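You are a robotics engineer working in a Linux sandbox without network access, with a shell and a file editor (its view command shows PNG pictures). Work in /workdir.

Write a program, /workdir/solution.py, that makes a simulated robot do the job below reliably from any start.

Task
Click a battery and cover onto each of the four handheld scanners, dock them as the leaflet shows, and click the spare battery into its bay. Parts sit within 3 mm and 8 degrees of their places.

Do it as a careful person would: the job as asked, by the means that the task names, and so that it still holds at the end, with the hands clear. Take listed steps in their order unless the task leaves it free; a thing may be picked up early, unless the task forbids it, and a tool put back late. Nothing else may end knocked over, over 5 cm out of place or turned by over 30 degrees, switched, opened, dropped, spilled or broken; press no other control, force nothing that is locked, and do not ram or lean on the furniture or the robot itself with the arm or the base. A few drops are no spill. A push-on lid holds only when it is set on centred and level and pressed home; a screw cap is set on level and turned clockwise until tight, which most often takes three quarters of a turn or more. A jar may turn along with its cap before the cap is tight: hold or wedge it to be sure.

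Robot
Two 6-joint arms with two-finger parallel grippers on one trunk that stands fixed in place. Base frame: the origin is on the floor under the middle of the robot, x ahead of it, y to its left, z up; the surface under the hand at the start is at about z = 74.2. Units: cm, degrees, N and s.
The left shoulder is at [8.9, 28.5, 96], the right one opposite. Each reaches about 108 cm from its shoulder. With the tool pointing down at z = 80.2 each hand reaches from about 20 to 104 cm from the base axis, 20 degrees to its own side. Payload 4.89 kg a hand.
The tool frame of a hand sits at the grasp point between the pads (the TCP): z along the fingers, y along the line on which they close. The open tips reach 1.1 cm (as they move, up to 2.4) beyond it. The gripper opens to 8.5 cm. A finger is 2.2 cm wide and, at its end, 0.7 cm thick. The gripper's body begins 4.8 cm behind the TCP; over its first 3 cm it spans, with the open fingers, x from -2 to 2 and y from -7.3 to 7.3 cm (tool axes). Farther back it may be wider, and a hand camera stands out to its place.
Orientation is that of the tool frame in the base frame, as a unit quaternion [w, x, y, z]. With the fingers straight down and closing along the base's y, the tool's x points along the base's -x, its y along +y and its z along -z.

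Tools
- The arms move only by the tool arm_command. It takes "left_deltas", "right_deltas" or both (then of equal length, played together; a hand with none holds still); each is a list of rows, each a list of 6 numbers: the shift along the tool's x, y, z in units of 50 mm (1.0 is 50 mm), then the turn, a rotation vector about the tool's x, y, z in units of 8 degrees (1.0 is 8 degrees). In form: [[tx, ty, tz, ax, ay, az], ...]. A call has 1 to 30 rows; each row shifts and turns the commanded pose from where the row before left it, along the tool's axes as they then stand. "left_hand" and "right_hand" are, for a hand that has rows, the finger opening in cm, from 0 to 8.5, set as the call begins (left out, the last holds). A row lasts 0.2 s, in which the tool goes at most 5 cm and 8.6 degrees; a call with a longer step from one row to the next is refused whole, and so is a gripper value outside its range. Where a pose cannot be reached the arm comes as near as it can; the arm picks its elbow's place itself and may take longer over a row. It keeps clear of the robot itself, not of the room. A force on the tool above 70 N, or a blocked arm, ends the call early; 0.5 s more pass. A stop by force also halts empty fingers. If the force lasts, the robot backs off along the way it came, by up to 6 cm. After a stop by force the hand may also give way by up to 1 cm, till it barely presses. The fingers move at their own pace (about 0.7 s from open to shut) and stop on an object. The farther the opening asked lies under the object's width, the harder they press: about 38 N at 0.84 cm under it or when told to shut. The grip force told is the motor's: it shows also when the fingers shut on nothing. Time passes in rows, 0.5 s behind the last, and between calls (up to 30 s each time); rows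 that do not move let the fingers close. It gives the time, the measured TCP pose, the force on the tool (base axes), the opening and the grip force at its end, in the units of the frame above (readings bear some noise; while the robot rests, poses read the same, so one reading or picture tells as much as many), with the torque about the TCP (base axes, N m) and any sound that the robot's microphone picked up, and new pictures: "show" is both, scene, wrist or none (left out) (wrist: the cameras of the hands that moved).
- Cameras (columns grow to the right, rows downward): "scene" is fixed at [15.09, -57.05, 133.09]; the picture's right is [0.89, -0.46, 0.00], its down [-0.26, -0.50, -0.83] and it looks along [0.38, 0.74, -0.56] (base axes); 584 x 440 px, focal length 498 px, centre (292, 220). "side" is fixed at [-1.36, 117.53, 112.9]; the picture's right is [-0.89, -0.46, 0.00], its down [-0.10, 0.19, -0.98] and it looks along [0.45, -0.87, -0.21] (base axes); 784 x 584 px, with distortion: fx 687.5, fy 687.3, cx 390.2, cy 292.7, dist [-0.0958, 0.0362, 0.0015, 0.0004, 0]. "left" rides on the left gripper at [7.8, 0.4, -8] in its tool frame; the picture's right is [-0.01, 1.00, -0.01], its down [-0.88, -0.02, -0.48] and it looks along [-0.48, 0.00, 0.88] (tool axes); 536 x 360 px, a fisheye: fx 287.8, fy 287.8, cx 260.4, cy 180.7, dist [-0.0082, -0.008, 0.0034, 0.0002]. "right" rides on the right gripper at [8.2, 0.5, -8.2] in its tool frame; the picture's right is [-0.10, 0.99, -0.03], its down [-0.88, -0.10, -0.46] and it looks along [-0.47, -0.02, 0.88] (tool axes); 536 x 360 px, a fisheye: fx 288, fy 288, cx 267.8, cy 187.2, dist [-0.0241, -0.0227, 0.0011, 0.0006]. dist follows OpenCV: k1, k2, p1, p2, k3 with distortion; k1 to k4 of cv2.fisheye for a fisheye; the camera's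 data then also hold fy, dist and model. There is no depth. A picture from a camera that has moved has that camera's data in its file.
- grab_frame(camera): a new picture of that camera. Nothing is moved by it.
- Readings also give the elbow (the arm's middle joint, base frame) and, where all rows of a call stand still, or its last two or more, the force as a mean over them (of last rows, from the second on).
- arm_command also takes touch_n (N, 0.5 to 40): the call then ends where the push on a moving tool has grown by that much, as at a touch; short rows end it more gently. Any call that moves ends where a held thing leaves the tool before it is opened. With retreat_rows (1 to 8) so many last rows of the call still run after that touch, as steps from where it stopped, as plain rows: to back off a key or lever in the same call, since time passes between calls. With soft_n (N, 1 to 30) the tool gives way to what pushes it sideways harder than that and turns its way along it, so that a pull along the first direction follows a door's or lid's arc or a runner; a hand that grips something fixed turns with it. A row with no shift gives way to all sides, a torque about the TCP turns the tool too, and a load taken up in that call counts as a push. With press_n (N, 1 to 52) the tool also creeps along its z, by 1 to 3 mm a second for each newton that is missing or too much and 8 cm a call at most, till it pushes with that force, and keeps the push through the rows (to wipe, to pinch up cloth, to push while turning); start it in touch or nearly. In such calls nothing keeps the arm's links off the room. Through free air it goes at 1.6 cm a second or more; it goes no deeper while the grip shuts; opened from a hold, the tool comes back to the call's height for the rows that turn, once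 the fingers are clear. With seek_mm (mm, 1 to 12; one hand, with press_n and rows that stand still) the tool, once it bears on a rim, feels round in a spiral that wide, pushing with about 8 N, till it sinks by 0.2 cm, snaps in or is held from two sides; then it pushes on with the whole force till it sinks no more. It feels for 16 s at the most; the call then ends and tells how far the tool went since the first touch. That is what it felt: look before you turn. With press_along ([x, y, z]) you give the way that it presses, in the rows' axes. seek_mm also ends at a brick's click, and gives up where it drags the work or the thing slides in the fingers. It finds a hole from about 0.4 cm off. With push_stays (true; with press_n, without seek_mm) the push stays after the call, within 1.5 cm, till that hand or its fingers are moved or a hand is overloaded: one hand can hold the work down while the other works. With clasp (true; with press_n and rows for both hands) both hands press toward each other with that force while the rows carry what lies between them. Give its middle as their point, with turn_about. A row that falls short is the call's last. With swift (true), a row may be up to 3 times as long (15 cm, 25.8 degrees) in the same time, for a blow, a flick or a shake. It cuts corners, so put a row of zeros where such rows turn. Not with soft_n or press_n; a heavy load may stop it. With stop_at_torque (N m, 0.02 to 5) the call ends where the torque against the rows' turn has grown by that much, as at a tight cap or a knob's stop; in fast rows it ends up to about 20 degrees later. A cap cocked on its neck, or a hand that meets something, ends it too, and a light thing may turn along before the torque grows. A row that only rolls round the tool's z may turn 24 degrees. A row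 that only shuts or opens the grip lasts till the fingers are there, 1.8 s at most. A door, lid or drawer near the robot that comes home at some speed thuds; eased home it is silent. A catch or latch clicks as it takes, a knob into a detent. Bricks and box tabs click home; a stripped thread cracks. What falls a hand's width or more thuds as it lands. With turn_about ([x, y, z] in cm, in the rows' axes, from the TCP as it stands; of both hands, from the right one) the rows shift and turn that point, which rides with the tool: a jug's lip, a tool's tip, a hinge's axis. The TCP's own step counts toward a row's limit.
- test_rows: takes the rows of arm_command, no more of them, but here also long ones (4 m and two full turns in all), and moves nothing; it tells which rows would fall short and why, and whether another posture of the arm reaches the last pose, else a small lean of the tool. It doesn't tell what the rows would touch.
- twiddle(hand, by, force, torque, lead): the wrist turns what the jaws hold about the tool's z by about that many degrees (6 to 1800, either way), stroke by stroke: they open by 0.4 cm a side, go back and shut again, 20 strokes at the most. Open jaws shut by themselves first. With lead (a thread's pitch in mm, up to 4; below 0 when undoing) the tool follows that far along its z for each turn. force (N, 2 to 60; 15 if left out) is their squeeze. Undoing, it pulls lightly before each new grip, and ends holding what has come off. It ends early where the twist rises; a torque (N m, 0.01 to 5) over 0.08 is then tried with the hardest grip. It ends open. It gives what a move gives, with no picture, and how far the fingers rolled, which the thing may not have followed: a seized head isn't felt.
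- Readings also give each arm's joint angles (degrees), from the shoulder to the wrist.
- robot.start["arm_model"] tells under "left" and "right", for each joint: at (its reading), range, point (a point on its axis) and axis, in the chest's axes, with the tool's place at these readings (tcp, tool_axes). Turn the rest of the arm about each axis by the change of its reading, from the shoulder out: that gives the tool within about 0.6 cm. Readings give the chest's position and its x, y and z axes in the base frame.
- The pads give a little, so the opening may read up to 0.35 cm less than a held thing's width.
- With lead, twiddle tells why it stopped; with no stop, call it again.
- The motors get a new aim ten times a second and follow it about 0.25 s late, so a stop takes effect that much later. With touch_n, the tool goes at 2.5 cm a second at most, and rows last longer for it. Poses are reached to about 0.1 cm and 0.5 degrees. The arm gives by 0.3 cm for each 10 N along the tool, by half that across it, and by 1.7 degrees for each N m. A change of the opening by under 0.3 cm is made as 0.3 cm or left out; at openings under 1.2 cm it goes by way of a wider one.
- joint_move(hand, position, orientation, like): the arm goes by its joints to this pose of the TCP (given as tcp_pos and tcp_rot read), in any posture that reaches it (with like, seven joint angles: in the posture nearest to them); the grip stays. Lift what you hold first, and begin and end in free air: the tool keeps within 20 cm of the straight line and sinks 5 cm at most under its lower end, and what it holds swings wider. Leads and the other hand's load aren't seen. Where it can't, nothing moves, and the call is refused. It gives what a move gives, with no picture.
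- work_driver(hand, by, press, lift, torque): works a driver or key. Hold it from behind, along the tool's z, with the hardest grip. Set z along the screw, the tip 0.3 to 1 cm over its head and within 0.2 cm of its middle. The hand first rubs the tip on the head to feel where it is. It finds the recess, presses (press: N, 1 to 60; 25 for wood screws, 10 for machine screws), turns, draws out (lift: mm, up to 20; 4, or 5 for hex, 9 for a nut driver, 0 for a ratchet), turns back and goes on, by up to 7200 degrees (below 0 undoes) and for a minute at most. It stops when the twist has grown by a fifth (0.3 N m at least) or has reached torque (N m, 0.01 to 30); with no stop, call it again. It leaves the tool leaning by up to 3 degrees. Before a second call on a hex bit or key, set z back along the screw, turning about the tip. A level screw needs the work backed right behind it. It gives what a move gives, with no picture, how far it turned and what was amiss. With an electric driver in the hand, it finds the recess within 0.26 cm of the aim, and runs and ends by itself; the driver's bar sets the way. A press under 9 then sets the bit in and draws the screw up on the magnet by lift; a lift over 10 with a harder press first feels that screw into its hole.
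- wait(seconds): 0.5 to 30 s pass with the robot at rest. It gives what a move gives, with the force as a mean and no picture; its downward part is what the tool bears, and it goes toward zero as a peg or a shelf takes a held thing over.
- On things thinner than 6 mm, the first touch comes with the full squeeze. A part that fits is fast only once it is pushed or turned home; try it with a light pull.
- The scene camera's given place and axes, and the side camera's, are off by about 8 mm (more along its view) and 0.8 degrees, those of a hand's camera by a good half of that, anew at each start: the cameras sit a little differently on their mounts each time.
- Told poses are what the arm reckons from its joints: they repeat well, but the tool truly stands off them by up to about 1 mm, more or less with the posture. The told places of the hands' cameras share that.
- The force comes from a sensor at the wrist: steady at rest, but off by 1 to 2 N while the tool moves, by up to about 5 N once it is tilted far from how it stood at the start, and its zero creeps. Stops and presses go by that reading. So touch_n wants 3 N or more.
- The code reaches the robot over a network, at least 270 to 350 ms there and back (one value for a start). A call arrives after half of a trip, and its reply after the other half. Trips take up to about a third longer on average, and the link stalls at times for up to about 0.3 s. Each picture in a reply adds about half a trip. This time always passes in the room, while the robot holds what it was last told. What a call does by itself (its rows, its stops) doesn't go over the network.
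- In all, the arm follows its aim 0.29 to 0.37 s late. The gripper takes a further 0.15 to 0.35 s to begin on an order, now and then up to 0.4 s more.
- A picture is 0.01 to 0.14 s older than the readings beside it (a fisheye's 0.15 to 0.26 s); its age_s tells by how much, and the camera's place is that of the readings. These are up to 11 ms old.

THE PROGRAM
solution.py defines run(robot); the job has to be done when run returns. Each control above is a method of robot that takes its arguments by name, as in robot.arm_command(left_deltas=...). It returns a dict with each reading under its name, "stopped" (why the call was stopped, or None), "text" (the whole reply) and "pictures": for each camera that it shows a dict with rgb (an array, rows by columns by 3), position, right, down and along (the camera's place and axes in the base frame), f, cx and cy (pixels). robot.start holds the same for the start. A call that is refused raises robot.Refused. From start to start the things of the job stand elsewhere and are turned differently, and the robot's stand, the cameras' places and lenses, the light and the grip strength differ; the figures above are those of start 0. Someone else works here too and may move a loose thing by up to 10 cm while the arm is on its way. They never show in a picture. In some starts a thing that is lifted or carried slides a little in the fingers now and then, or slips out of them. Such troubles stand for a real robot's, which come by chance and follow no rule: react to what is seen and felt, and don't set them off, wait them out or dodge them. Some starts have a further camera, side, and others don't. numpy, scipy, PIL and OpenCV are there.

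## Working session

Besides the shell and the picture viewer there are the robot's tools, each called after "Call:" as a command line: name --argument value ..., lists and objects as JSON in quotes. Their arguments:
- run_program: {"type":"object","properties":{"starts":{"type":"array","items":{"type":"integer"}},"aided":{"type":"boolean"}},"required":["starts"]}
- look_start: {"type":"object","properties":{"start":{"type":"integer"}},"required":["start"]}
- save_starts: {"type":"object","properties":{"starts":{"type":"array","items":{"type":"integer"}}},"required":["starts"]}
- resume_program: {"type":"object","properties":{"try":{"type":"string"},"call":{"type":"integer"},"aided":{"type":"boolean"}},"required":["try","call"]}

Start 0 reads:
clock: 0.0
left_tcp_pos: [59.21, 39.62, 106.05]
left_tcp_rot: [0.0, 0.0, 1.0, 0.0]
left_wrist_force: [0.0, 0.0, 0.0]
left_torque: [0.0, 0.0, 0.0]
left_opening: 8.51
left_grip_force: 0.1
left_joint angles: [-12.0, 4.3, 0.0, 97.6, 102.0, 90.0, -12.0]
left_elbow: [9.3, 42.0, 138.4]
right_tcp_pos: [62.83, -10.63, 104.88]
right_tcp_rot: [0.0, 0.0, 1.0, 0.0]
right_wrist_force: [0.0, 0.0, 0.0]
right_torque: [0.0, 0.0, 0.0]
right_opening: 8.51
right_grip_force: 0.0
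right_joint angles: [17.0, 20.5, 0.0, 79.3, 99.9, 90.0, 17.0]
right_elbow: [19.97, -36.98, 135.79]
chest position: [-0.01, 0.0, 96.02]
chest axes: [[1.0, 0.0, 0.0], [0.0, 1.0, 0.0], [0.0, 0.0, 1.0]]
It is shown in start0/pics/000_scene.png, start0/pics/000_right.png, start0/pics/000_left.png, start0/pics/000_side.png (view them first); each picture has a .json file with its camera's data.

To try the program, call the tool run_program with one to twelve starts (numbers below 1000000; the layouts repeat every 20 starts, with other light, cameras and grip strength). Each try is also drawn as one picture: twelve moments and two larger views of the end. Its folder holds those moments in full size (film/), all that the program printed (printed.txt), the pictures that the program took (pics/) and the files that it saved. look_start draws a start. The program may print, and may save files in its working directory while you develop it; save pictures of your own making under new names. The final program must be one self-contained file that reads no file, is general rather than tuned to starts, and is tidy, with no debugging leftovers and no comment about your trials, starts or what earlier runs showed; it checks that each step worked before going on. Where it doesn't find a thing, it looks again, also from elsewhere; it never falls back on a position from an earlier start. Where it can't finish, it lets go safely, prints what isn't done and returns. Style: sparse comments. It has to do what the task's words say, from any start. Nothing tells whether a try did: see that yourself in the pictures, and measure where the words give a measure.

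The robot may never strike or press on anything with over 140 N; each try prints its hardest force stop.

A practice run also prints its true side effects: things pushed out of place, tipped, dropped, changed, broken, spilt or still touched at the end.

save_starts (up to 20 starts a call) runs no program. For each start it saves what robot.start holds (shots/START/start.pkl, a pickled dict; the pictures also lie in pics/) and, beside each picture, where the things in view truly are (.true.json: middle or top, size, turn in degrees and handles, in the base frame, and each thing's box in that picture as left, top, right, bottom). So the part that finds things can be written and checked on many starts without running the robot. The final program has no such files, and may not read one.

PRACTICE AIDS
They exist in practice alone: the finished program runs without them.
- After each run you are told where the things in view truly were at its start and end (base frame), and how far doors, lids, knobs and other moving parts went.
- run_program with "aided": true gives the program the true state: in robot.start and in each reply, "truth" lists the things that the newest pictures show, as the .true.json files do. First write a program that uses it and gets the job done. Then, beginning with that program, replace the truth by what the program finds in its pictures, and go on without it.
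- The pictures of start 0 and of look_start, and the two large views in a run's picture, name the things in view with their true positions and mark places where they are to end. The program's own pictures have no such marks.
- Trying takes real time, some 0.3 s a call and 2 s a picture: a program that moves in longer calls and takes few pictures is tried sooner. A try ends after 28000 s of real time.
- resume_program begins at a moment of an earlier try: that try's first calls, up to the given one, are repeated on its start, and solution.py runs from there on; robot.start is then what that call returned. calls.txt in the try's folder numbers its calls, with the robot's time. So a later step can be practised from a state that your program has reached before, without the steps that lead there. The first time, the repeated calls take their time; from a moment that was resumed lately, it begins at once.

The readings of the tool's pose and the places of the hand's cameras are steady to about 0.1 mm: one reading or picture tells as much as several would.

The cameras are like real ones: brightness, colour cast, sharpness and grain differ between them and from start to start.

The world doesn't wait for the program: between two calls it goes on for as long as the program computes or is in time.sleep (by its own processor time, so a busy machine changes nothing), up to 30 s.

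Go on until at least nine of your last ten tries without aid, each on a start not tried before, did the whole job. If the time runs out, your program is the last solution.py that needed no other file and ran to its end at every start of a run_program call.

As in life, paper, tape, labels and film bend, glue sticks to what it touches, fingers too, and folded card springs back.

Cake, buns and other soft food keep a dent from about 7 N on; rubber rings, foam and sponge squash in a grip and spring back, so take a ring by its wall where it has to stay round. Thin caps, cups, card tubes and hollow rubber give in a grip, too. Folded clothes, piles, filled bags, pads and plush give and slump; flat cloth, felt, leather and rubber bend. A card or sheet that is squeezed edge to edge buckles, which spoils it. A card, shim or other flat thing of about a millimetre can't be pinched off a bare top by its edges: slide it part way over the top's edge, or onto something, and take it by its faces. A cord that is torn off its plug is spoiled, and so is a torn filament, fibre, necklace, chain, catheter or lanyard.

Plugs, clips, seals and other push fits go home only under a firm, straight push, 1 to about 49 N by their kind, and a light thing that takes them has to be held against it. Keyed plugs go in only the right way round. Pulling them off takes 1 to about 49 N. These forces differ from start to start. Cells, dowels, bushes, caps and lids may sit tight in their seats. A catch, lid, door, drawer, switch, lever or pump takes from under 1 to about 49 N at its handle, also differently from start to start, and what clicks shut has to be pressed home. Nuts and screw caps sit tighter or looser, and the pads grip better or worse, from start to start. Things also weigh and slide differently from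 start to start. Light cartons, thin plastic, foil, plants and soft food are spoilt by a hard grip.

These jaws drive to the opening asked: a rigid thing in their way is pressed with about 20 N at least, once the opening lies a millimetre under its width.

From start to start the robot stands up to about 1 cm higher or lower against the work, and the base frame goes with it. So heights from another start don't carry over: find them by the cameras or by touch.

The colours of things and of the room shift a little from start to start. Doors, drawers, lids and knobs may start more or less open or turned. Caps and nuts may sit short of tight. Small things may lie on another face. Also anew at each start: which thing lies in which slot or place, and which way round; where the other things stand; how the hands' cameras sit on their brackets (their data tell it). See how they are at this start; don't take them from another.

```bash
cd /workdir; ls -laR . | head -60; cat start0/pics/*.json; nproc; free -g
```

```text
.:
total 16
drwxr-xr-x  4 agent agent 4096 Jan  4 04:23 .
drwxr-xr-x 22 root  root  4096 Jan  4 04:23 ..
drwxr-xr-x  2 agent agent 4096 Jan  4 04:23 pics
drwxr-xr-x  3 agent agent 4096 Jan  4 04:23 start0

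./pics:
total 8
drwxr-xr-x 2 agent agent 4096 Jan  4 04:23 .
drwxr-xr-x 4 agent agent 4096 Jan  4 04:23 ..

./start0:
total 12
drwxr-xr-x 3 agent agent 4096 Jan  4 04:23 .
drwxr-xr-x 4 agent agent 4096 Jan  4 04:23 ..
drwxr-xr-x 2 agent agent 4096 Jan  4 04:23 pics

./start0/pics:
total 1532
drwxr-xr-x 2 agent agent   4096 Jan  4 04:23 .
drwxr-xr-x 3 agent agent   4096 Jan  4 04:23 ..
-rw-r--r-- 1 agent agent    272 Jan  1  1970 000_left.json
-rw-r--r-- 1 agent agent 273561 Jan  1  1970 000_left.png
-rw-r--r-- 1 agent agent    273 Jan  1  1970 000_right.json
-rw-r--r-- 1 agent agent 303718 Jan  1  1970 000_right.png
-rw-r--r-- 1 agent agent    196 Jan  1  1970 000_scene.json
-rw-r--r-- 1 agent agent 421662 Jan  1  1970 000_scene.png
-rw-r--r-- 1 agent agent    274 Jan  1  1970 000_side.json
-rw-r--r-- 1 agent agent 540654 Jan  1  1970 000_side.png
{"position": [51.46, 40.08, 113.91], "right": [0.0126, 0.9999, 0.0078], "down": [0.8773, -0.0147, 0.4797], "along": [0.4798, 0.0008, -0.8774], "f": 287.8, "cx": 260.4, "cy": 180.7, "fy": 287.8, "dist": [-0.0082, -0.008, 0.0034, 0.0002], "model": "fisheye", "age_s": 0.247}{"position": [54.59, -10.23, 113.15], "right": [0.1007, 0.9945, 0.0303], "down": [0.8794, -0.1032, 0.4648], "along": [0.4653, -0.0202, -0.885], "f": 288.0, "cx": 267.8, "cy": 187.2, "fy": 288.0, "dist": [-0.0241, -0.0227, 0.0011, 0.0006], "model": "fisheye", "age_s": 0.16}{"position": [15.09, -57.05, 133.09], "right": [0.8886, -0.4587, 0.0], "down": [-0.2563, -0.4965, -0.8293], "along": [0.3804, 0.737, -0.5587], "f": 497.5, "cx": 292.0, "cy": 220.0, "age_s": 0.121}{"position": [-1.36, 117.53, 112.9], "right": [-0.8883, -0.4592, 0.0], "down": [-0.0979, 0.1895, -0.977], "along": [0.4486, -0.8679, -0.2133], "f": 687.5, "cx": 390.2, "cy": 292.7, "fy": 687.3, "dist":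 [-0.0958, 0.0362, 0.0015, 0.0004, 0], "model": "radial", "age_s": 0.102}2
               total        used        free      shared  buff/cache   available
Mem:               3           0           3           0           0           3
Swap:              0           0           0
```

View /workdir/start0/pics/000_scene.png

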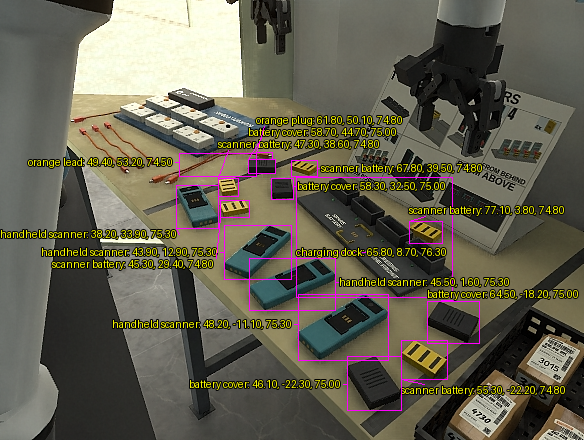

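View /workdir/start0/pics/000_right.png

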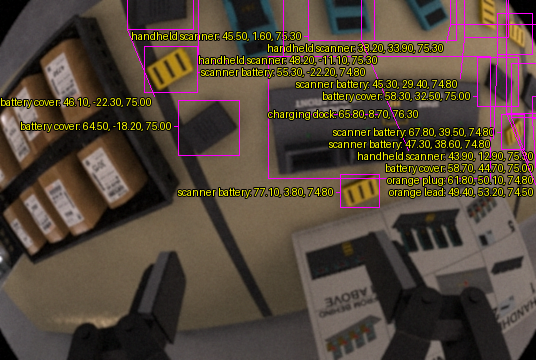

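View /workdir/start0/pics/000_left.png

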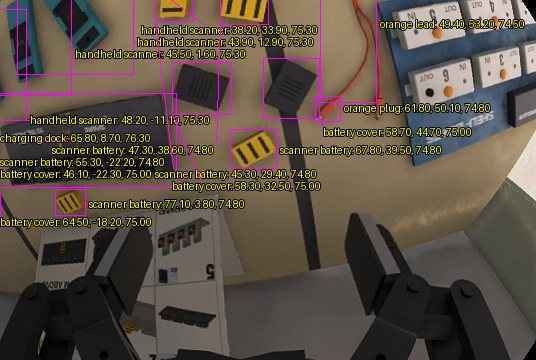

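View /workdir/start0/pics/000_side.png

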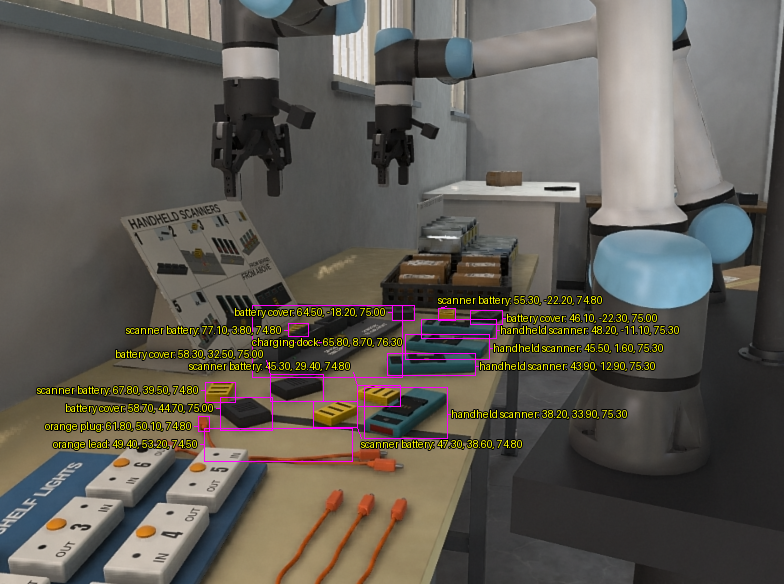

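Call:
save_starts --starts '[0,1,2,3,4,5,6,7,8,9,10,11,12,13,14,15,16,17,18,19]'

```text
shots/0: start.pkl, pics/000_scene.true.json, pics/000_right.true.json, pics/000_left.true.json, pics/000_side.true.json
shots/1: start.pkl, pics/000_scene.true.json, pics/000_right.true.json, pics/000_left.true.json, pics/000_side.true.json
shots/2: start.pkl, pics/000_scene.true.json, pics/000_right.true.json, pics/000_left.true.json, pics/000_side.true.json
shots/3: start.pkl, pics/000_scene.true.json, pics/000_right.true.json, pics/000_left.true.json, pics/000_side.true.json
shots/4: start.pkl, pics/000_scene.true.json, pics/000_right.true.json, pics/000_left.true.json, pics/000_side.true.json
shots/5: start.pkl, pics/000_scene.true.json, pics/000_right.true.json, pics/000_left.true.json, pics/000_side.true.json
shots/6: start.pkl, pics/000_scene.true.json, pics/000_right.true.json, pics/000_left.true.json, pics/000_side.true.json
shots/7: start.pkl, pics/000_scene.true.json, pics/000_right.true.json, pics/000_left.true.json, pics/000_side.true.json
shots/8: start.pkl, pics/000_scene.true.json, pics/000_right.true.json, pics/000_left.true.json, pics/000_side.true.json
shots/9: start.pkl, pics/000_scene.true.json, pics/000_right.true.json, pics/000_left.true.json, pics/000_side.true.json
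shots/10: start.pkl, pics/000_scene.true.json, pics/000_right.true.json, pics/000_left.true.json, pics/000_side.true.json
shots/11: start.pkl, pics/000_scene.true.json, pics/000_right.true.json, pics/000_left.true.json, pics/000_side.true.json
shots/12: start.pkl, pics/000_scene.true.json, pics/000_right.true.json, pics/000_left.true.json, pics/000_side.true.json
shots/13: start.pkl, pics/000_scene.true.json, pics/000_right.true.json, pics/000_left.true.json, pics/000_side.true.json
shots/14: start.pkl, pics/000_scene.true.json, pics/000_right.true.json, pics/000_left.true.json, pics/000_side.true.json
shots/15: start.pkl, pics/000_scene.true.json, pics/000_right.true.json, pics/000_left.true.json, pics/000_side.true.json
shots/16: start.pkl, pics/000_scene.true.json, pics/000_right.true.json, pics/000_left.true.json, pics/000_side.true.json
shots/17: start.pkl, pics/000_scene.true.json, pics/000_right.true.json, pics/000_left.true.json, pics/000_side.true.json
shots/18: start.pkl, pics/000_scene.true.json, pics/000_right.true.json, pics/000_left.true.json, pics/000_side.true.json
shots/19: start.pkl, pics/000_scene.true.json, pics/000_right.true.json, pics/000_left.true.json, pics/000_side.true.json
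```

```bash
cd /workdir; ls shots/0 shots/0/pics; cat shots/0/pics/000_scene.true.json; echo; python3 -c "
import pickle
d=pickle.load(open('shots/0/start.pkl','rb'))
for k,v in d.items():
    if k=='pictures':
        for c,p in v.items(): print(c,{a:(b if a!='rgb' else b.shape) for a,b in p.items()})
    else: print(k,':',v)
"; python3 -V; pip list 2>/dev/null
```

```text
shots/0:
pics
start.pkl

shots/0/pics:
000_left.json
000_left.png
000_left.true.json
000_right.json
000_right.png
000_right.true.json
000_scene.json
000_scene.png
000_scene.true.json
000_side.json
000_side.png
000_side.true.json
{"time_s": 0.0, "things": [{"name": "charging dock", "centre": [65.8, 8.7, 76.3], "size": [36.0, 12.6, 4.2], "yaw": -88.0, "tilt": 0, "foot_top_z": [74.2, 78.4], "box": [296, 177, 452, 297]}, {"name": "handheld scanner", "centre": [38.2, 33.9, 75.3], "size": [5.6, 14.8, 2.2], "yaw": -3.0, "tilt": 0, "foot_top_z": [74.2, 76.4], "box": [176, 185, 218, 228]}, {"name": "handheld scanner", "centre": [43.9, 12.9, 75.3], "size": [5.6, 14.8, 2.2], "yaw": -58.0, "tilt": 0, "foot_top_z": [74.2, 76.4], "box": [224, 225, 291, 279]}, {"name": "handheld scanner", "centre": [45.5, 1.6, 75.3], "size": [5.6, 14.8, 2.2], "yaw": -84.0, "tilt": 0, "foot_top_z": [74.2, 76.4], "box": [249, 258, 335, 310]}, {"name": "handheld scanner", "centre": [48.2, -11.1, 75.3], "size": [5.6, 14.8, 2.2], "yaw": -79.0, "tilt": 0, "foot_top_z": [74.2, 76.4], "box": [298, 294, 388, 360]}, {"name": "scanner battery", "centre": [67.8, 39.5, 74.8], "size": [3.6, 5.6, 1.3], "yaw": 29.0, "tilt": 0, "foot_top_z": [74.2, 75.5], "box": [291, 160, 317, 176]}, {"name": "scanner battery", "centre": [47.3, 38.6, 74.8], "size": [3.6, 5.6, 1.3], "yaw": -11.0, "tilt": 0, "foot_top_z": [74.2, 75.5], "box": [218, 178, 238, 196]},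 {"name": "scanner battery", "centre": [55.3, -22.2, 74.8], "size": [3.6, 5.6, 1.3], "yaw": 20.0, "tilt": 0, "foot_top_z": [74.2, 75.5], "box": [401, 340, 447, 379]}, {"name": "scanner battery", "centre": [77.1, 3.8, 74.8], "size": [3.6, 5.6, 1.3], "yaw": -161.0, "tilt": 0, "foot_top_z": [74.2, 75.5], "box": [409, 221, 442, 243]}, {"name": "scanner battery", "centre": [45.3, 29.4, 74.8], "size": [3.6, 5.6, 1.3], "yaw": 83.0, "tilt": 0, "foot_top_z": [74.2, 75.5], "box": [220, 200, 249, 217]}, {"name": "battery cover", "centre": [46.1, -22.3, 75.0], "size": [4.7, 6.7, 1.7], "yaw": -4.0, "tilt": 0, "foot_top_z": [74.2, 75.8], "box": [347, 356, 401, 410]}, {"name": "battery cover", "centre": [58.3, 32.5, 75.0], "size": [4.7, 6.7, 1.7], "yaw": 158.0, "tilt": 0, "foot_top_z": [74.2, 75.8], "box": [271, 178, 293, 199]}, {"name": "battery cover", "centre": [64.5, -18.2, 75.0], "size": [4.7, 6.7, 1.7], "yaw": 28.0, "tilt": 0, "foot_top_z": [74.2, 75.8], "box": [427, 301, 479, 343]}, {"name": "battery cover", "centre": [58.7, 44.7, 75.0], "size": [4.7, 6.7, 1.7], "yaw": 63.0, "tilt": 0, "foot_top_z": [74.2, 75.8], "box": [248, 159, 275, 173]}, {"name": "orange plug", "centre": [61.8, 50.1, 74.8], "size": [1.2, 1.2, 4.4], "yaw": -132.0, "tilt": 90, "foot_top_z": [74.2, 75.4], "box": [256, 152, 272, 159]}, {"name": "orange lead", "centre": [49.4, 53.2, 74.5], "corners": [[57.8, 53.5, 74.7], [38.3, 48.9, 74.8], [38.3, 48.9, 74.8], [60.3, 51.4, 74.8]], "top_z": 74.8, "box": [179, 153, 256, 176]}]}
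stopped : None
text : clock: 0.0
left_tcp_pos: [59.21, 39.62, 106.05]
left_tcp_rot: [0.0, 0.0, 1.0, 0.0]
left_wrist_force: [0.0, 0.0, 0.0]
left_torque: [0.0, 0.0, 0.0]
left_opening: 8.51
left_grip_force: 0.1
left_joint angles: [-12.0, 4.3, 0.0, 97.6, 102.0, 90.0, -12.0]
left_elbow: [9.3, 42.0, 138.4]
right_tcp_pos: [62.83, -10.63, 104.88]
right_tcp_rot: [0.0, 0.0, 1.0, 0.0]
right_wrist_force: [0.0, 0.0, 0.0]
right_torque: [0.0, 0.0, 0.0]
right_opening: 8.51
right_grip_force: 0.0
right_joint angles: [17.0, 20.5, 0.0, 79.3, 99.9, 90.0, 17.0]
right_elbow: [19.97, -36.98, 135.79]
chest position: [-0.01, 0.0, 96.02]
chest axes: [[1.0, 0.0, 0.0], [0.0, 1.0, 0.0], [0.0, 0.0, 1.0]]
clock : 0.0
left_tcp_pos : [59.21, 39.62, 106.05]
left_tcp_rot : [0.0, 0.0, 1.0, 0.0]
left_wrist_force : [0.0, 0.0, 0.0]
left_torque : [0.0, 0.0, 0.0]
left_opening : 8.51
left_grip_force : 0.1
left_joint angles : [-12.0, 4.3, 0.0, 97.6, 102.0, 90.0, -12.0]
left_elbow : [9.3, 42.0, 138.4]
right_tcp_pos : [62.83, -10.63, 104.88]
right_tcp_rot : [0.0, 0.0, 1.0, 0.0]
right_wrist_force : [0.0, 0.0, 0.0]
right_torque : [0.0, 0.0, 0.0]
right_opening : 8.51
right_grip_force : 0.0
right_joint angles : [17.0, 20.5, 0.0, 79.3, 99.9, 90.0, 17.0]
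right_elbow : [19.97, -36.98, 135.79]
chest position : [-0.01, 0.0, 96.02]
chest axes : [[1.0, 0.0, 0.0], [0.0, 1.0, 0.0], [0.0, 0.0, 1.0]]
scene {'position': array([ 15.09, -57.05, 133.09]), 'right': array([ 0.8886, -0.4587,  0.    ]), 'down': array([-0.2563, -0.4965, -0.8293]), 'along': array([ 0.3804,  0.737 , -0.5587]), 'f': 497.5, 'cx': 292.0, 'cy': 220.0, 'age_s': 0.121, 'rgb': (440, 584, 3)}
right {'position': array([ 54.59, -10.23, 113.15]), 'right': array([0.1007, 0.9945, 0.0303]), 'down': array([ 0.8794, -0.1032,  0.4648]), 'along': array([ 0.4653, -0.0202, -0.885 ]), 'f': 288.0, 'cx': 267.8, 'cy': 187.2, 'fy': 288.0, 'dist': array([-0.0241, -0.0227,  0.0011,  0.0006]), 'model': 'fisheye', 'age_s': 0.16, 'rgb': (360, 536, 3)}
left {'position': array([ 51.46,  40.08, 113.91]), 'right': array([0.0126, 0.9999, 0.0078]), 'down': array([ 0.8773, -0.0147,  0.4797]), 'along': array([ 4.798e-01,  8.000e-04, -8.774e-01]), 'f': 287.8, 'cx': 260.4, 'cy': 180.7, 'fy': 287.8, 'dist': array([-0.0082, -0.008 ,  0.0034,  0.0002]), 'model': 'fisheye', 'age_s': 0.247, 'rgb': (360, 536, 3)}
side {'position': array([ -1.36, 117.53, 112.9 ]), 'right': array([-0.8883, -0.4592,  0.    ]), 'down': array([-0.0979,  0.1895, -0.977 ]), 'along': array([ 0.4486, -0.8679, -0.2133]), 'f': 687.5, 'cx': 390.2, 'cy': 292.7, 'fy': 687.3, 'dist': array([-0.0958,  0.0362,  0.0015,  0.0004,  0.    ]), 'model': 'radial', 'age_s': 0.102, 'rgb': (584, 784, 3)}
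arm_model : {'left': {'at': [-12.02, 4.35, 0.0, 97.62, 101.99, 90.0, -12.0], 'range': [[-170.0, 170.0], [-95.0, 112.0], [0.0, 0.0], [2.0, 164.0], [-66.0, 273.0], [-170.0, 170.0], [-175.0, 175.0]], 'point': [[6.0, 42.0, 0.0], [8.87, 28.5, 0.0], [8.87, 28.5, 0.0], [9.3, 41.99, 42.38], [46.81, 49.97, 34.25], [49.45, 37.55, 34.25], [59.23, 39.63, 24.25]], 'axis': [[0.0, 0.0, -1.0], [-0.2083, 0.9781, 0.0], [0.0, 0.0, 0.0], [-0.2083, 0.9781, 0.0], [0.2083, -0.9781, 0.0], [0.9781, 0.2083, 0.0003], [-0.0003, 0.0, 1.0]], 'slides': [False, False, False, False, False, False, False], 'tcp': [59.24, 39.63, 10.05], 'tool_axes': [[-1.0, -0.0003, -0.0003], [-0.0003, 1.0, 0.0], [0.0003, 0.0, -1.0]]}, 'right': {'at': [16.98, 20.52, 0.0, 79.34, 99.9, 90.01, 17.0], 'range': [[-170.0, 170.0], [-95.0, 112.0], [0.0, 0.0], [2.0, 164.0], [-66.0, 273.0], [-170.0, 170.0], [-175.0, 175.0]], 'point': [[6.0, -42.0, 0.0], [1.97, -28.8, 0.0], [1.97, -28.8, 0.0], [20.05, -36.98, 39.8], [56.98, -25.7, 33.09], [53.28, -13.56, 33.09], [62.85, -10.64, 23.09]], 'axis': [[0.0, 0.0, 1.0], [-0.292, 0.9564, 0.0], [0.0, 0.0, 0.0], [-0.292, 0.9564, 0.0], [0.292, -0.9564, 0.0], [-0.9564, -0.292, -0.0006], [0.0006, 0.0, -1.0]], 'slides': [False, False, False, False, False, False, False], 'tcp': [62.86, -10.64, 8.89], 'tool_axes': [[-1.0, 0.0005, -0.0006], [0.0005, 1.0, 0.0], [0.0006, 0.0, -1.0]]}}
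Python 3.13.15
```

View /workdir/shots/0/pics/000_scene.png

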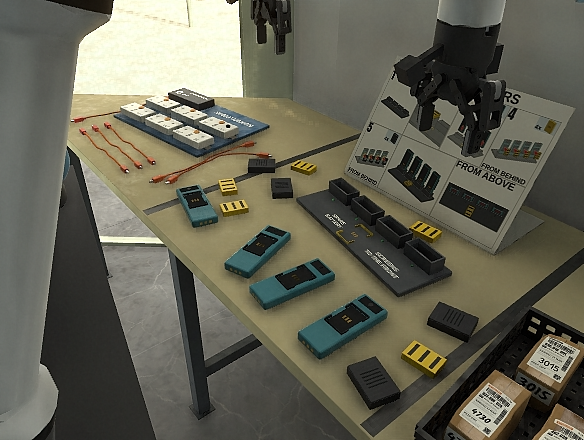

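```bash
cd /workdir; mkdir -p dev tmp; cat > dev/montage.py <<'E'
import sys, cv2, numpy as np
def montage(files, cols, out, scale=1.0, labels=None):
    ims=[cv2.imread(f) if isinstance(f,str) else f for f in files]
    ims=[cv2.resize(i,None,fx=scale,fy=scale,interpolation=cv2.INTER_CUBIC if scale>1 else cv2.INTER_AREA) for i in ims]
    h=max(i.shape[0] for i in ims); w=max(i.shape[1] for i in ims)
    rows=(len(ims)+cols-1)//cols
    M=np.zeros((rows*h,cols*w,3),np.uint8)
    for k,i in enumerate(ims):
        r,c=divmod(k,cols); M[r*h:r*h+i.shape[0],c*w:c*w+i.shape[1]]=i
        lab=labels[k] if labels else (files[k][-28:] if isinstance(files[k],str) else '')
        cv2.putText(M,lab,(c*w+4,r*h+14),0,0.45,(0,255,255),1)
    cv2.imwrite(out,M)
if __name__=='__main__':
    montage(sys.argv[4:],int(sys.argv[2]),sys.argv[1],float(sys.argv[3]))
E
python3 dev/montage.py tmp/m1.png 3 1 $(for i in 1 2 3 4 5 6 7 8 9; do echo shots/$i/pics/000_scene.png; done)
python3 dev/montage.py tmp/m2.png 3 1 $(for i in 10 11 12 13 14 15 16 17 18 19; do echo shots/$i/pics/000_scene.png; done)
python3 - <<'E'
import json,glob,pickle
for s in range(20):
    th={}
    for f in glob.glob(f'shots/{s}/pics/*.true.json'):
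        for t in json.load(open(f))['things']:
            th[(t['name'],tuple(t['centre']))]=t
    d=pickle.load(open(f'shots/{s}/start.pkl','rb'))
    print(s,list(d['pictures']),d['left_tcp_pos'],d['right_tcp_pos'], d['chest position'], d['pictures']['scene']['position'])
    for n in sorted(set(k[0] for k in th)):
        L=[t for k,t in th.items() if k[0]==n]
        if n in('charging dock','handheld scanner','scanner battery','battery cover'):
            print('   ',n[-7:],L[0]['size'],' '.join(f"({t['centre'][0]},{t['centre'][1]},{t['centre'][2]}|{t['yaw']:.0f},{t['tilt']})" for t in L))
    print('    other',sorted(set(k[0] for k in th)-{'charging dock','handheld scanner','scanner battery','battery cover'}))
E
```

```text
0 ['scene', 'right', 'left', 'side'] [59.21, 39.62, 106.05] [62.83, -10.63, 104.88] [-0.01, 0.0, 96.02] [ 15.09 -57.05 133.09]
    y cover [4.7, 6.7, 1.7] (46.1,-22.3,75.0|-4,0) (58.3,32.5,75.0|158,0) (64.5,-18.2,75.0|28,0) (58.7,44.7,75.0|63,0)
    ng dock [36.0, 12.6, 4.2] (65.8,8.7,76.3|-88,0)
    scanner [5.6, 14.8, 2.2] (38.2,33.9,75.3|-3,0) (43.9,12.9,75.3|-58,0) (45.5,1.6,75.3|-84,0) (48.2,-11.1,75.3|-79,0)
    battery [3.6, 5.6, 1.3] (67.8,39.5,74.8|29,0) (47.3,38.6,74.8|-11,0) (55.3,-22.2,74.8|20,0) (77.1,3.8,74.8|-161,0) (45.3,29.4,74.8|83,0)
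    other ['orange lead', 'orange plug']
1 ['scene', 'right', 'left', 'side'] [64.32, 6.44, 99.72] [47.35, -35.77, 101.79] [0.02, -0.01, 96.0] [ 86.43 -63.67 160.62]
    y cover [4.7, 6.7, 1.7] (48.0,-34.7,74.9|9,0) (58.1,-32.1,74.9|-27,0) (69.7,-34.8,74.9|118,0) (61.6,19.7,74.9|-133,0)
    ng dock [36.0, 12.6, 4.2] (77.1,-7.5,76.2|-102,0)
    scanner [5.6, 14.8, 2.2] (87.7,-12.6,75.2|-20,0) (58.4,-1.1,75.2|-105,0) (57.2,-12.3,75.2|-103,0) (56.9,-21.2,75.2|-105,0)
    battery [3.6, 5.6, 1.3] (66.9,10.8,74.7|-164,0) (58.3,8.7,74.7|119,0) (79.2,16.9,74.7|-60,0) (100.8,19.7,74.7|129,0) (80.3,-34.6,74.7|-109,0)
    other ['small parcel']
2 ['scene', 'right', 'left', 'side'] [56.02, 45.33, 105.54] [55.09, -10.2, 107.15] [0.01, -0.01, 96.0] [ 42.82 -58.63 137.34]
    y cover [4.7, 6.7, 1.7] (58.6,-8.4,75.3|148,0) (80.7,44.1,75.3|-100,0) (87.5,24.3,75.3|166,0) (92.0,-5.4,75.3|163,0)
    ng dock [36.0, 12.6, 4.2] (76.5,20.3,76.6|-91,0)
    scanner [5.6, 14.8, 2.2] (55.7,31.0,75.6|-66,0) (59.0,23.2,75.6|-73,0) (59.1,15.3,75.6|-78,0) (59.9,2.1,75.6|-108,0)
    battery [3.6, 5.6, 1.3] (61.3,50.5,75.2|138,0) (50.3,50.3,75.2|25,0) (79.8,-1.9,75.2|-103,0) (55.2,41.6,75.2|-80,0) (66.4,-7.7,75.2|-15,0)
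    other ['orange plug', 'small parcel']
3 ['scene', 'right', 'left', 'side'] [56.48, 34.75, 100.91] [64.06, -8.72, 97.78] [0.01, -0.01, 96.01] [ 12.1  110.67 162.36]
    y cover [4.7, 6.7, 1.7] (71.0,-10.5,74.3|-43,0) (68.9,49.0,74.3|-132,0) (95.8,-16.5,74.3|-161,0) (88.5,-7.8,74.3|3,0)
    ng dock [36.0, 12.6, 4.2] (75.6,14.0,75.6|-78,0)
    scanner [5.6, 14.8, 2.2] (52.4,27.7,74.6|-86,0) (57.9,15.2,74.6|-80,0) (57.1,5.7,74.6|-76,0) (62.5,-2.8,74.6|-76,0)
    battery [3.6, 5.6, 1.3] (58.2,41.3,74.2|26,0) (68.9,40.6,74.2|77,0) (56.3,-13.1,74.2|-170,0) (45.9,40.6,74.2|-173,0) (84.8,26.7,74.2|-168,0)
    other ['orange plug', 'small parcel']
4 ['scene', 'right', 'left', 'side'] [54.61, 12.7, 106.33] [64.84, -38.31, 104.71] [-0.02, 0.01, 95.99] [ 14.81  87.1  161.17]
    y cover [4.7, 6.7, 1.7] (47.1,-25.4,75.5|-100,0) (61.9,18.2,75.5|163,0) (64.1,-37.5,75.5|-31,0) (74.2,-38.3,75.5|-152,0)
    ng dock [36.0, 12.6, 4.2] (72.4,-7.9,76.7|-100,0)
    scanner [5.6, 14.8, 2.2] (59.2,8.3,75.7|-99,0) (55.7,0.5,75.7|-103,0) (54.1,-10.0,75.7|-97,0) (53.6,-19.5,75.7|-106,0)
    battery [3.6, 5.6, 1.3] (56.6,23.2,75.3|-179,0) (55.4,-29.8,75.3|100,0) (89.9,19.8,75.3|107,0) (86.1,-3.4,75.3|143,0) (78.4,22.0,75.3|166,0)
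    other ['small parcel']
5 ['scene', 'right', 'left', 'side'] [60.3, 10.56, 106.54] [47.96, -44.69, 106.01] [-0.01, 0.01, 96.02] [  8.54 -73.87 137.79]
    y cover [4.7, 6.7, 1.7] (74.5,-0.8,74.4|4,0) (57.8,-47.5,74.4|17,0) (81.6,-44.8,74.4|-179,0) (45.8,-51.4,74.4|-128,0)
    ng dock [36.0, 12.6, 4.2] (73.7,-24.8,75.7|-102,0)
    scanner [5.6, 14.8, 2.2] (60.0,-7.9,74.7|64,0) (56.9,-17.2,74.7|-108,0) (55.5,-25.8,74.7|-113,0) (53.2,-36.0,74.7|-94,0)
    battery [3.6, 5.6, 1.3] (85.4,-28.0,74.2|-30,0) (58.6,2.3,74.2|-113,0) (69.9,9.3,74.2|40,0) (65.9,-51.3,74.2|-164,0) (91.9,-6.6,74.2|163,0)
    other ['orange plug']
6 ['scene', 'right', 'left', 'side'] [58.83, 24.9, 108.29] [62.22, -27.72, 99.61] [-0.0, 0.0, 96.0] [ 90.48  50.16 154.38]
    y cover [4.7, 6.7, 1.7] (41.0,-25.9,73.9|-149,0) (64.3,-28.6,73.9|-49,0) (56.4,29.5,73.9|-136,0) (68.9,29.9,73.9|-119,0)
    ng dock [36.0, 12.6, 4.2] (63.6,0.0,75.2|-89,0)
    scanner [5.6, 14.8, 2.2] (45.6,15.5,74.2|-98,0) (46.8,6.1,74.2|-80,0) (47.9,-2.7,74.2|-89,0) (47.3,-14.4,74.2|-79,0)
    battery [3.6, 5.6, 1.3] (44.1,23.5,73.7|-2,0) (78.0,-26.6,73.7|96,0) (44.2,31.2,73.7|119,0) (75.0,16.5,73.7|-107,0) (54.4,-21.8,73.7|-164,0)
    other ['small parcel']
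7 ['scene', 'right', 'left', 'side'] [56.31, 33.37, 104.03] [54.61, -12.73, 105.56] [-0.0, 0.01, 95.99] [ 51.18 -97.31 167.51]
    y cover [4.7, 6.7, 1.7] (80.0,24.5,74.8|128,0) (67.8,-25.0,74.8|12,0) (82.1,-25.1,74.8|11,0) (94.2,-22.0,74.8|-16,0)
    ng dock [36.0, 12.6, 4.2] (79.2,0.1,76.1|-84,0)
    scanner [5.6, 14.8, 2.2] (60.1,17.5,75.1|-100,0) (60.8,5.7,75.1|-72,0) (62.1,-6.0,75.1|-80,0) (62.7,-15.9,75.1|-73,0)
    battery [3.6, 5.6, 1.3] (64.8,34.8,74.6|-140,0) (54.9,32.3,74.6|-37,0) (59.9,-25.0,74.6|-167,0) (73.8,33.6,74.6|167,0) (88.4,30.8,74.6|-152,0)
    other ['orange plug']
8 ['scene', 'right', 'left', 'side'] [41.93, 49.24, 104.03] [55.99, 2.75, 102.8] [-0.0, 0.02, 95.99] [ 49.59 -50.77 142.3 ]
    y cover [4.7, 6.7, 1.7] (53.9,-14.4,75.6|9,0) (62.0,-12.5,75.6|-161,0) (50.0,39.1,75.6|78,0) (92.7,-5.9,75.6|-48,0)
    ng dock [36.0, 12.6, 4.2] (72.7,16.1,76.9|-89,0)
    scanner [5.6, 14.8, 2.2] (51.8,30.6,75.9|-67,0) (56.8,16.5,75.9|-156,0) (86.9,9.6,75.9|180,0) (56.5,-1.3,75.9|-90,0)
    battery [3.6, 5.6, 1.3] (76.1,-10.7,75.4|-57,0) (74.0,43.1,75.4|-57,0) (65.3,43.8,75.4|-144,0) (44.8,48.8,75.4|102,0) (66.6,54.3,75.4|124,0)
    other ['orange plug']
9 ['scene', 'right', 'left', 'side'] [48.71, 36.86, 108.68] [55.62, -6.88, 106.74] [0.0, 0.0, 96.02] [ 21.49 -55.91 138.1 ]
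    y cover [4.7, 6.7, 1.7] (51.1,-21.6,74.2|38,0) (60.2,-20.3,74.2|-33,0) (70.3,-17.7,74.2|107,0) (81.6,-15.1,74.2|101,0)
    ng dock [36.0, 12.6, 4.2] (70.7,11.3,75.4|86,0)
    scanner [5.6, 14.8, 2.2] (68.4,35.1,74.4|-83,0) (51.9,13.6,74.4|-88,0) (51.8,2.7,74.4|102,0) (53.6,-8.8,74.4|-97,0)
    battery [3.6, 5.6, 1.3] (42.6,36.8,74.0|-5,0) (52.7,36.9,74.0|32,0) (83.6,2.1,74.0|170,0) (88.8,43.4,74.0|-18,0) (65.6,43.9,74.0|-107,0)
    other ['orange lead', 'orange plug']
10 ['scene', 'right', 'left', 'side'] [64.27, 26.97, 105.58] [61.92, -29.77, 106.5] [-0.0, 0.01, 96.01] [ 21.8   38.47 154.46]
    y cover [4.7, 6.7, 1.7] (64.5,25.3,75.2|151,0) (56.0,-36.6,75.2|-7,0) (92.2,-30.2,75.2|87,0) (76.4,18.5,75.2|167,0)
    ng dock [36.0, 12.6, 4.2] (78.3,-7.2,76.5|-92,0)
    scanner [5.6, 14.8, 2.2] (59.5,14.9,75.5|-90,0) (60.3,3.9,75.5|-98,0) (60.4,-8.2,75.5|-72,0) (61.2,-16.8,75.5|-80,0)
    battery [3.6, 5.6, 1.3] (55.2,25.7,75.0|-140,0) (89.9,-0.2,75.0|-126,0) (83.4,-31.2,75.0|-144,0) (69.0,-36.0,75.0|3,0) (89.6,24.5,75.0|-149,0)
    other ['orange plug']
11 ['scene', 'right', 'left', 'side'] [52.2, 42.73, 108.0] [53.85, -15.54, 100.34] [-0.0, 0.02, 96.0] [ 95.16  54.95 163.87]
    y cover [4.7, 6.7, 1.7] (47.2,-18.4,75.7|-1,0) (71.1,39.0,75.7|-6,0) (64.2,-16.7,75.7|5,0) (53.5,45.5,75.7|132,0)
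    ng dock [36.0, 12.6, 4.2] (69.1,14.1,76.9|-86,0)
    scanner [5.6, 14.8, 2.2] (47.4,24.0,75.9|-97,0) (49.1,14.4,75.9|-99,0) (50.1,2.0,75.9|-94,0) (51.8,-7.8,75.9|-71,0)
    battery [3.6, 5.6, 1.3] (45.2,35.3,75.5|0,0) (55.5,33.5,75.5|107,0) (55.3,-15.3,75.5|-156,0) (79.7,-19.0,75.5|-93,0) (77.7,36.8,75.5|-7,0)
    other ['small parcel']
12 ['scene', 'right', 'left', 'side'] [54.72, 36.83, 101.91] [56.89, -19.09, 99.76] [0.0, -0.0, 96.01] [ 67.59 -45.   160.47]
    y cover [4.7, 6.7, 1.7] (61.2,-26.7,74.7|153,0) (71.9,-24.0,74.7|59,0) (75.8,34.8,74.7|58,0) (88.9,-17.2,74.7|-73,0)
    ng dock [36.0, 12.6, 4.2] (76.1,9.2,75.9|-67,0)
    scanner [5.6, 14.8, 2.2] (55.2,36.1,74.9|-62,0) (59.5,8.3,74.9|-59,0) (61.2,-2.8,74.9|-67,0) (62.6,-14.3,74.9|111,0)
    battery [3.6, 5.6, 1.3] (51.1,14.5,74.5|-114,0) (86.7,19.1,74.5|135,0) (64.3,30.4,74.5|28,0) (58.4,17.8,74.5|-130,0) (80.5,-20.1,74.5|70,0)
    other ['orange plug']
13 ['scene', 'right', 'left', 'side'] [45.12, 48.88, 101.56] [55.85, -4.88, 105.18] [0.01, -0.0, 96.01] [ 82.42  66.87 163.76]
    y cover [4.7, 6.7, 1.7] (51.7,-11.7,74.1|27,0) (58.9,-6.8,74.1|-134,0) (76.5,31.5,74.1|165,0) (79.9,-8.0,74.1|14,0)
    ng dock [36.0, 12.6, 4.2] (66.5,18.6,75.4|-83,0)
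    scanner [5.6, 14.8, 2.2] (45.7,31.7,74.4|-72,0) (49.6,25.2,74.4|-72,0) (49.3,11.7,74.4|-66,0) (52.1,2.2,74.4|-89,0)
    battery [3.6, 5.6, 1.3] (48.8,53.6,73.9|-170,0) (62.9,42.8,73.9|130,0) (74.1,53.9,73.9|-92,0) (49.4,41.2,73.9|-65,0) (79.6,13.2,73.9|32,0)
    other ['orange plug']
14 ['scene', 'right', 'left', 'side'] [68.97, 21.49, 99.82] [53.09, -27.81, 106.43] [0.03, -0.02, 96.0] [  82.66 -101.84  176.32]
    y cover [4.7, 6.7, 1.7] (45.7,23.7,74.3|66,0) (56.3,-34.6,74.3|-11,0) (75.7,-43.5,74.3|35,0) (62.6,-41.5,74.3|180,0)
    ng dock [36.0, 12.6, 4.2] (65.6,-11.5,75.6|-89,0)
    scanner [5.6, 14.8, 2.2] (43.3,11.1,74.6|-11,0) (47.5,-5.0,74.6|-97,0) (46.1,-13.0,74.6|-100,0) (43.7,-26.7,74.6|-103,0)
    battery [3.6, 5.6, 1.3] (39.8,-36.8,74.1|64,0) (60.8,13.7,74.1|34,0) (56.4,25.1,74.1|-145,0) (64.4,23.9,74.1|-64,0) (75.1,17.6,74.1|-39,0)
    other ['orange lead', 'orange plug']
15 ['scene', 'right', 'left', 'side'] [52.88, 41.58, 103.57] [55.71, -6.22, 99.63] [0.01, 0.01, 95.99] [ 87.82  73.05 153.66]
    y cover [4.7, 6.7, 1.7] (87.6,41.6,74.9|135,0) (50.8,36.9,74.9|28,0) (64.9,42.1,74.9|-127,0) (85.5,-11.4,74.9|85,0)
    ng dock [36.0, 12.6, 4.2] (71.1,18.7,76.2|-86,0)
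    scanner [5.6, 14.8, 2.2] (51.4,26.8,75.2|-81,0) (52.5,17.8,75.2|-75,0) (52.8,10.3,75.2|-73,0) (55.5,2.3,75.2|-76,0)
    battery [3.6, 5.6, 1.3] (61.2,-12.9,74.7|-1,0) (54.6,45.8,74.7|82,0) (83.1,15.9,74.7|154,0) (52.8,-11.1,74.7|11,0) (71.7,-5.2,74.7|84,0)
    other ['orange plug', 'small parcel']
16 ['scene', 'right', 'left', 'side'] [58.85, 36.06, 100.05] [56.04, -19.35, 98.55] [0.0, -0.01, 96.01] [106.58 -42.19 146.54]
    y cover [4.7, 6.7, 1.7] (61.4,51.0,74.6|-95,0) (57.6,-13.6,74.6|10,0) (66.5,-11.8,74.6|46,0) (48.1,40.7,74.6|10,0)
    ng dock [36.0, 12.6, 4.2] (67.4,15.6,75.8|-81,0)
    scanner [5.6, 14.8, 2.2] (46.3,29.6,74.8|-101,0) (44.6,15.4,74.8|-82,0) (50.7,7.3,74.8|-86,0) (49.9,-5.1,74.8|-83,0)
    battery [3.6, 5.6, 1.3] (37.6,37.8,74.4|93,0) (38.5,44.7,74.4|79,0) (93.4,-0.8,74.4|-108,0) (65.9,38.6,74.4|116,0) (50.5,-18.8,74.4|68,0)
    other ['small parcel']
17 ['scene', 'right', 'left', 'side'] [58.54, 37.0, 105.48] [52.9, -18.64, 107.39] [0.01, -0.01, 96.01] [ 87.43  76.64 158.66]
    y cover [4.7, 6.7, 1.7] (65.3,-16.3,74.6|-37,0) (61.6,37.0,74.6|-30,0) (87.5,10.1,74.6|-169,0) (99.4,-17.8,74.6|-141,0)
    ng dock [36.0, 12.6, 4.2] (77.1,6.9,75.9|-85,0)
    scanner [5.6, 14.8, 2.2] (57.9,24.1,74.9|120,0) (58.4,14.5,74.9|-75,0) (58.0,5.4,74.9|-80,0) (60.8,-2.8,74.9|-84,0)
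    battery [3.6, 5.6, 1.3] (50.6,36.2,74.4|70,0) (80.7,-19.9,74.4|-112,0) (75.7,38.2,74.4|131,0) (82.1,45.4,74.4|14,0) (85.6,36.9,74.4|134,0)
    other ['orange lead', 'orange plug']
18 ['scene', 'right', 'left', 'side'] [59.36, 36.59, 105.01] [54.02, -14.97, 106.26] [0.0, 0.0, 95.98] [ 92.8  -41.08 166.77]
    y cover [4.7, 6.7, 1.7] (55.2,-14.7,75.7|95,0) (79.9,47.4,75.7|151,0) (75.4,39.2,75.7|-145,0) (94.3,-19.5,75.7|-88,0)
    ng dock [36.0, 12.6, 4.2] (77.7,12.9,77.0|-74,0)
    scanner [5.6, 14.8, 2.2] (56.4,29.8,76.0|-91,0) (58.4,17.5,76.0|-68,0) (58.7,9.0,76.0|-78,0) (59.9,-0.2,76.0|-88,0)
    battery [3.6, 5.6, 1.3] (52.2,45.3,75.5|151,0) (63.9,-13.9,75.5|-176,0) (63.1,47.9,75.5|113,0) (63.0,40.5,75.5|-47,0) (72.5,-14.2,75.5|-61,0)
    other ['orange plug', 'small parcel']
19 ['scene', 'right', 'left', 'side'] [50.33, 46.11, 106.9] [62.23, -4.92, 99.48] [-0.0, 0.0, 96.01] [ 82.94  71.23 165.51]
    y cover [4.7, 6.7, 1.7] (69.9,50.1,74.8|50,0) (59.5,-8.5,74.8|26,0) (72.8,1.6,74.8|85,0) (50.0,52.1,74.8|-94,0)
    ng dock [36.0, 12.6, 4.2] (64.8,23.2,76.1|-73,0)
    scanner [5.6, 14.8, 2.2] (43.9,32.7,75.1|-104,0) (45.5,24.0,75.1|-107,0) (49.2,11.0,75.1|-58,0) (52.8,2.1,75.1|-62,0)
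    battery [3.6, 5.6, 1.3] (54.2,45.2,74.6|106,0) (37.3,43.8,74.6|134,0) (88.5,-3.6,74.6|-145,0) (50.2,-9.8,74.6|-76,0) (72.4,37.4,74.6|-49,0)
    other ['small parcel']
```

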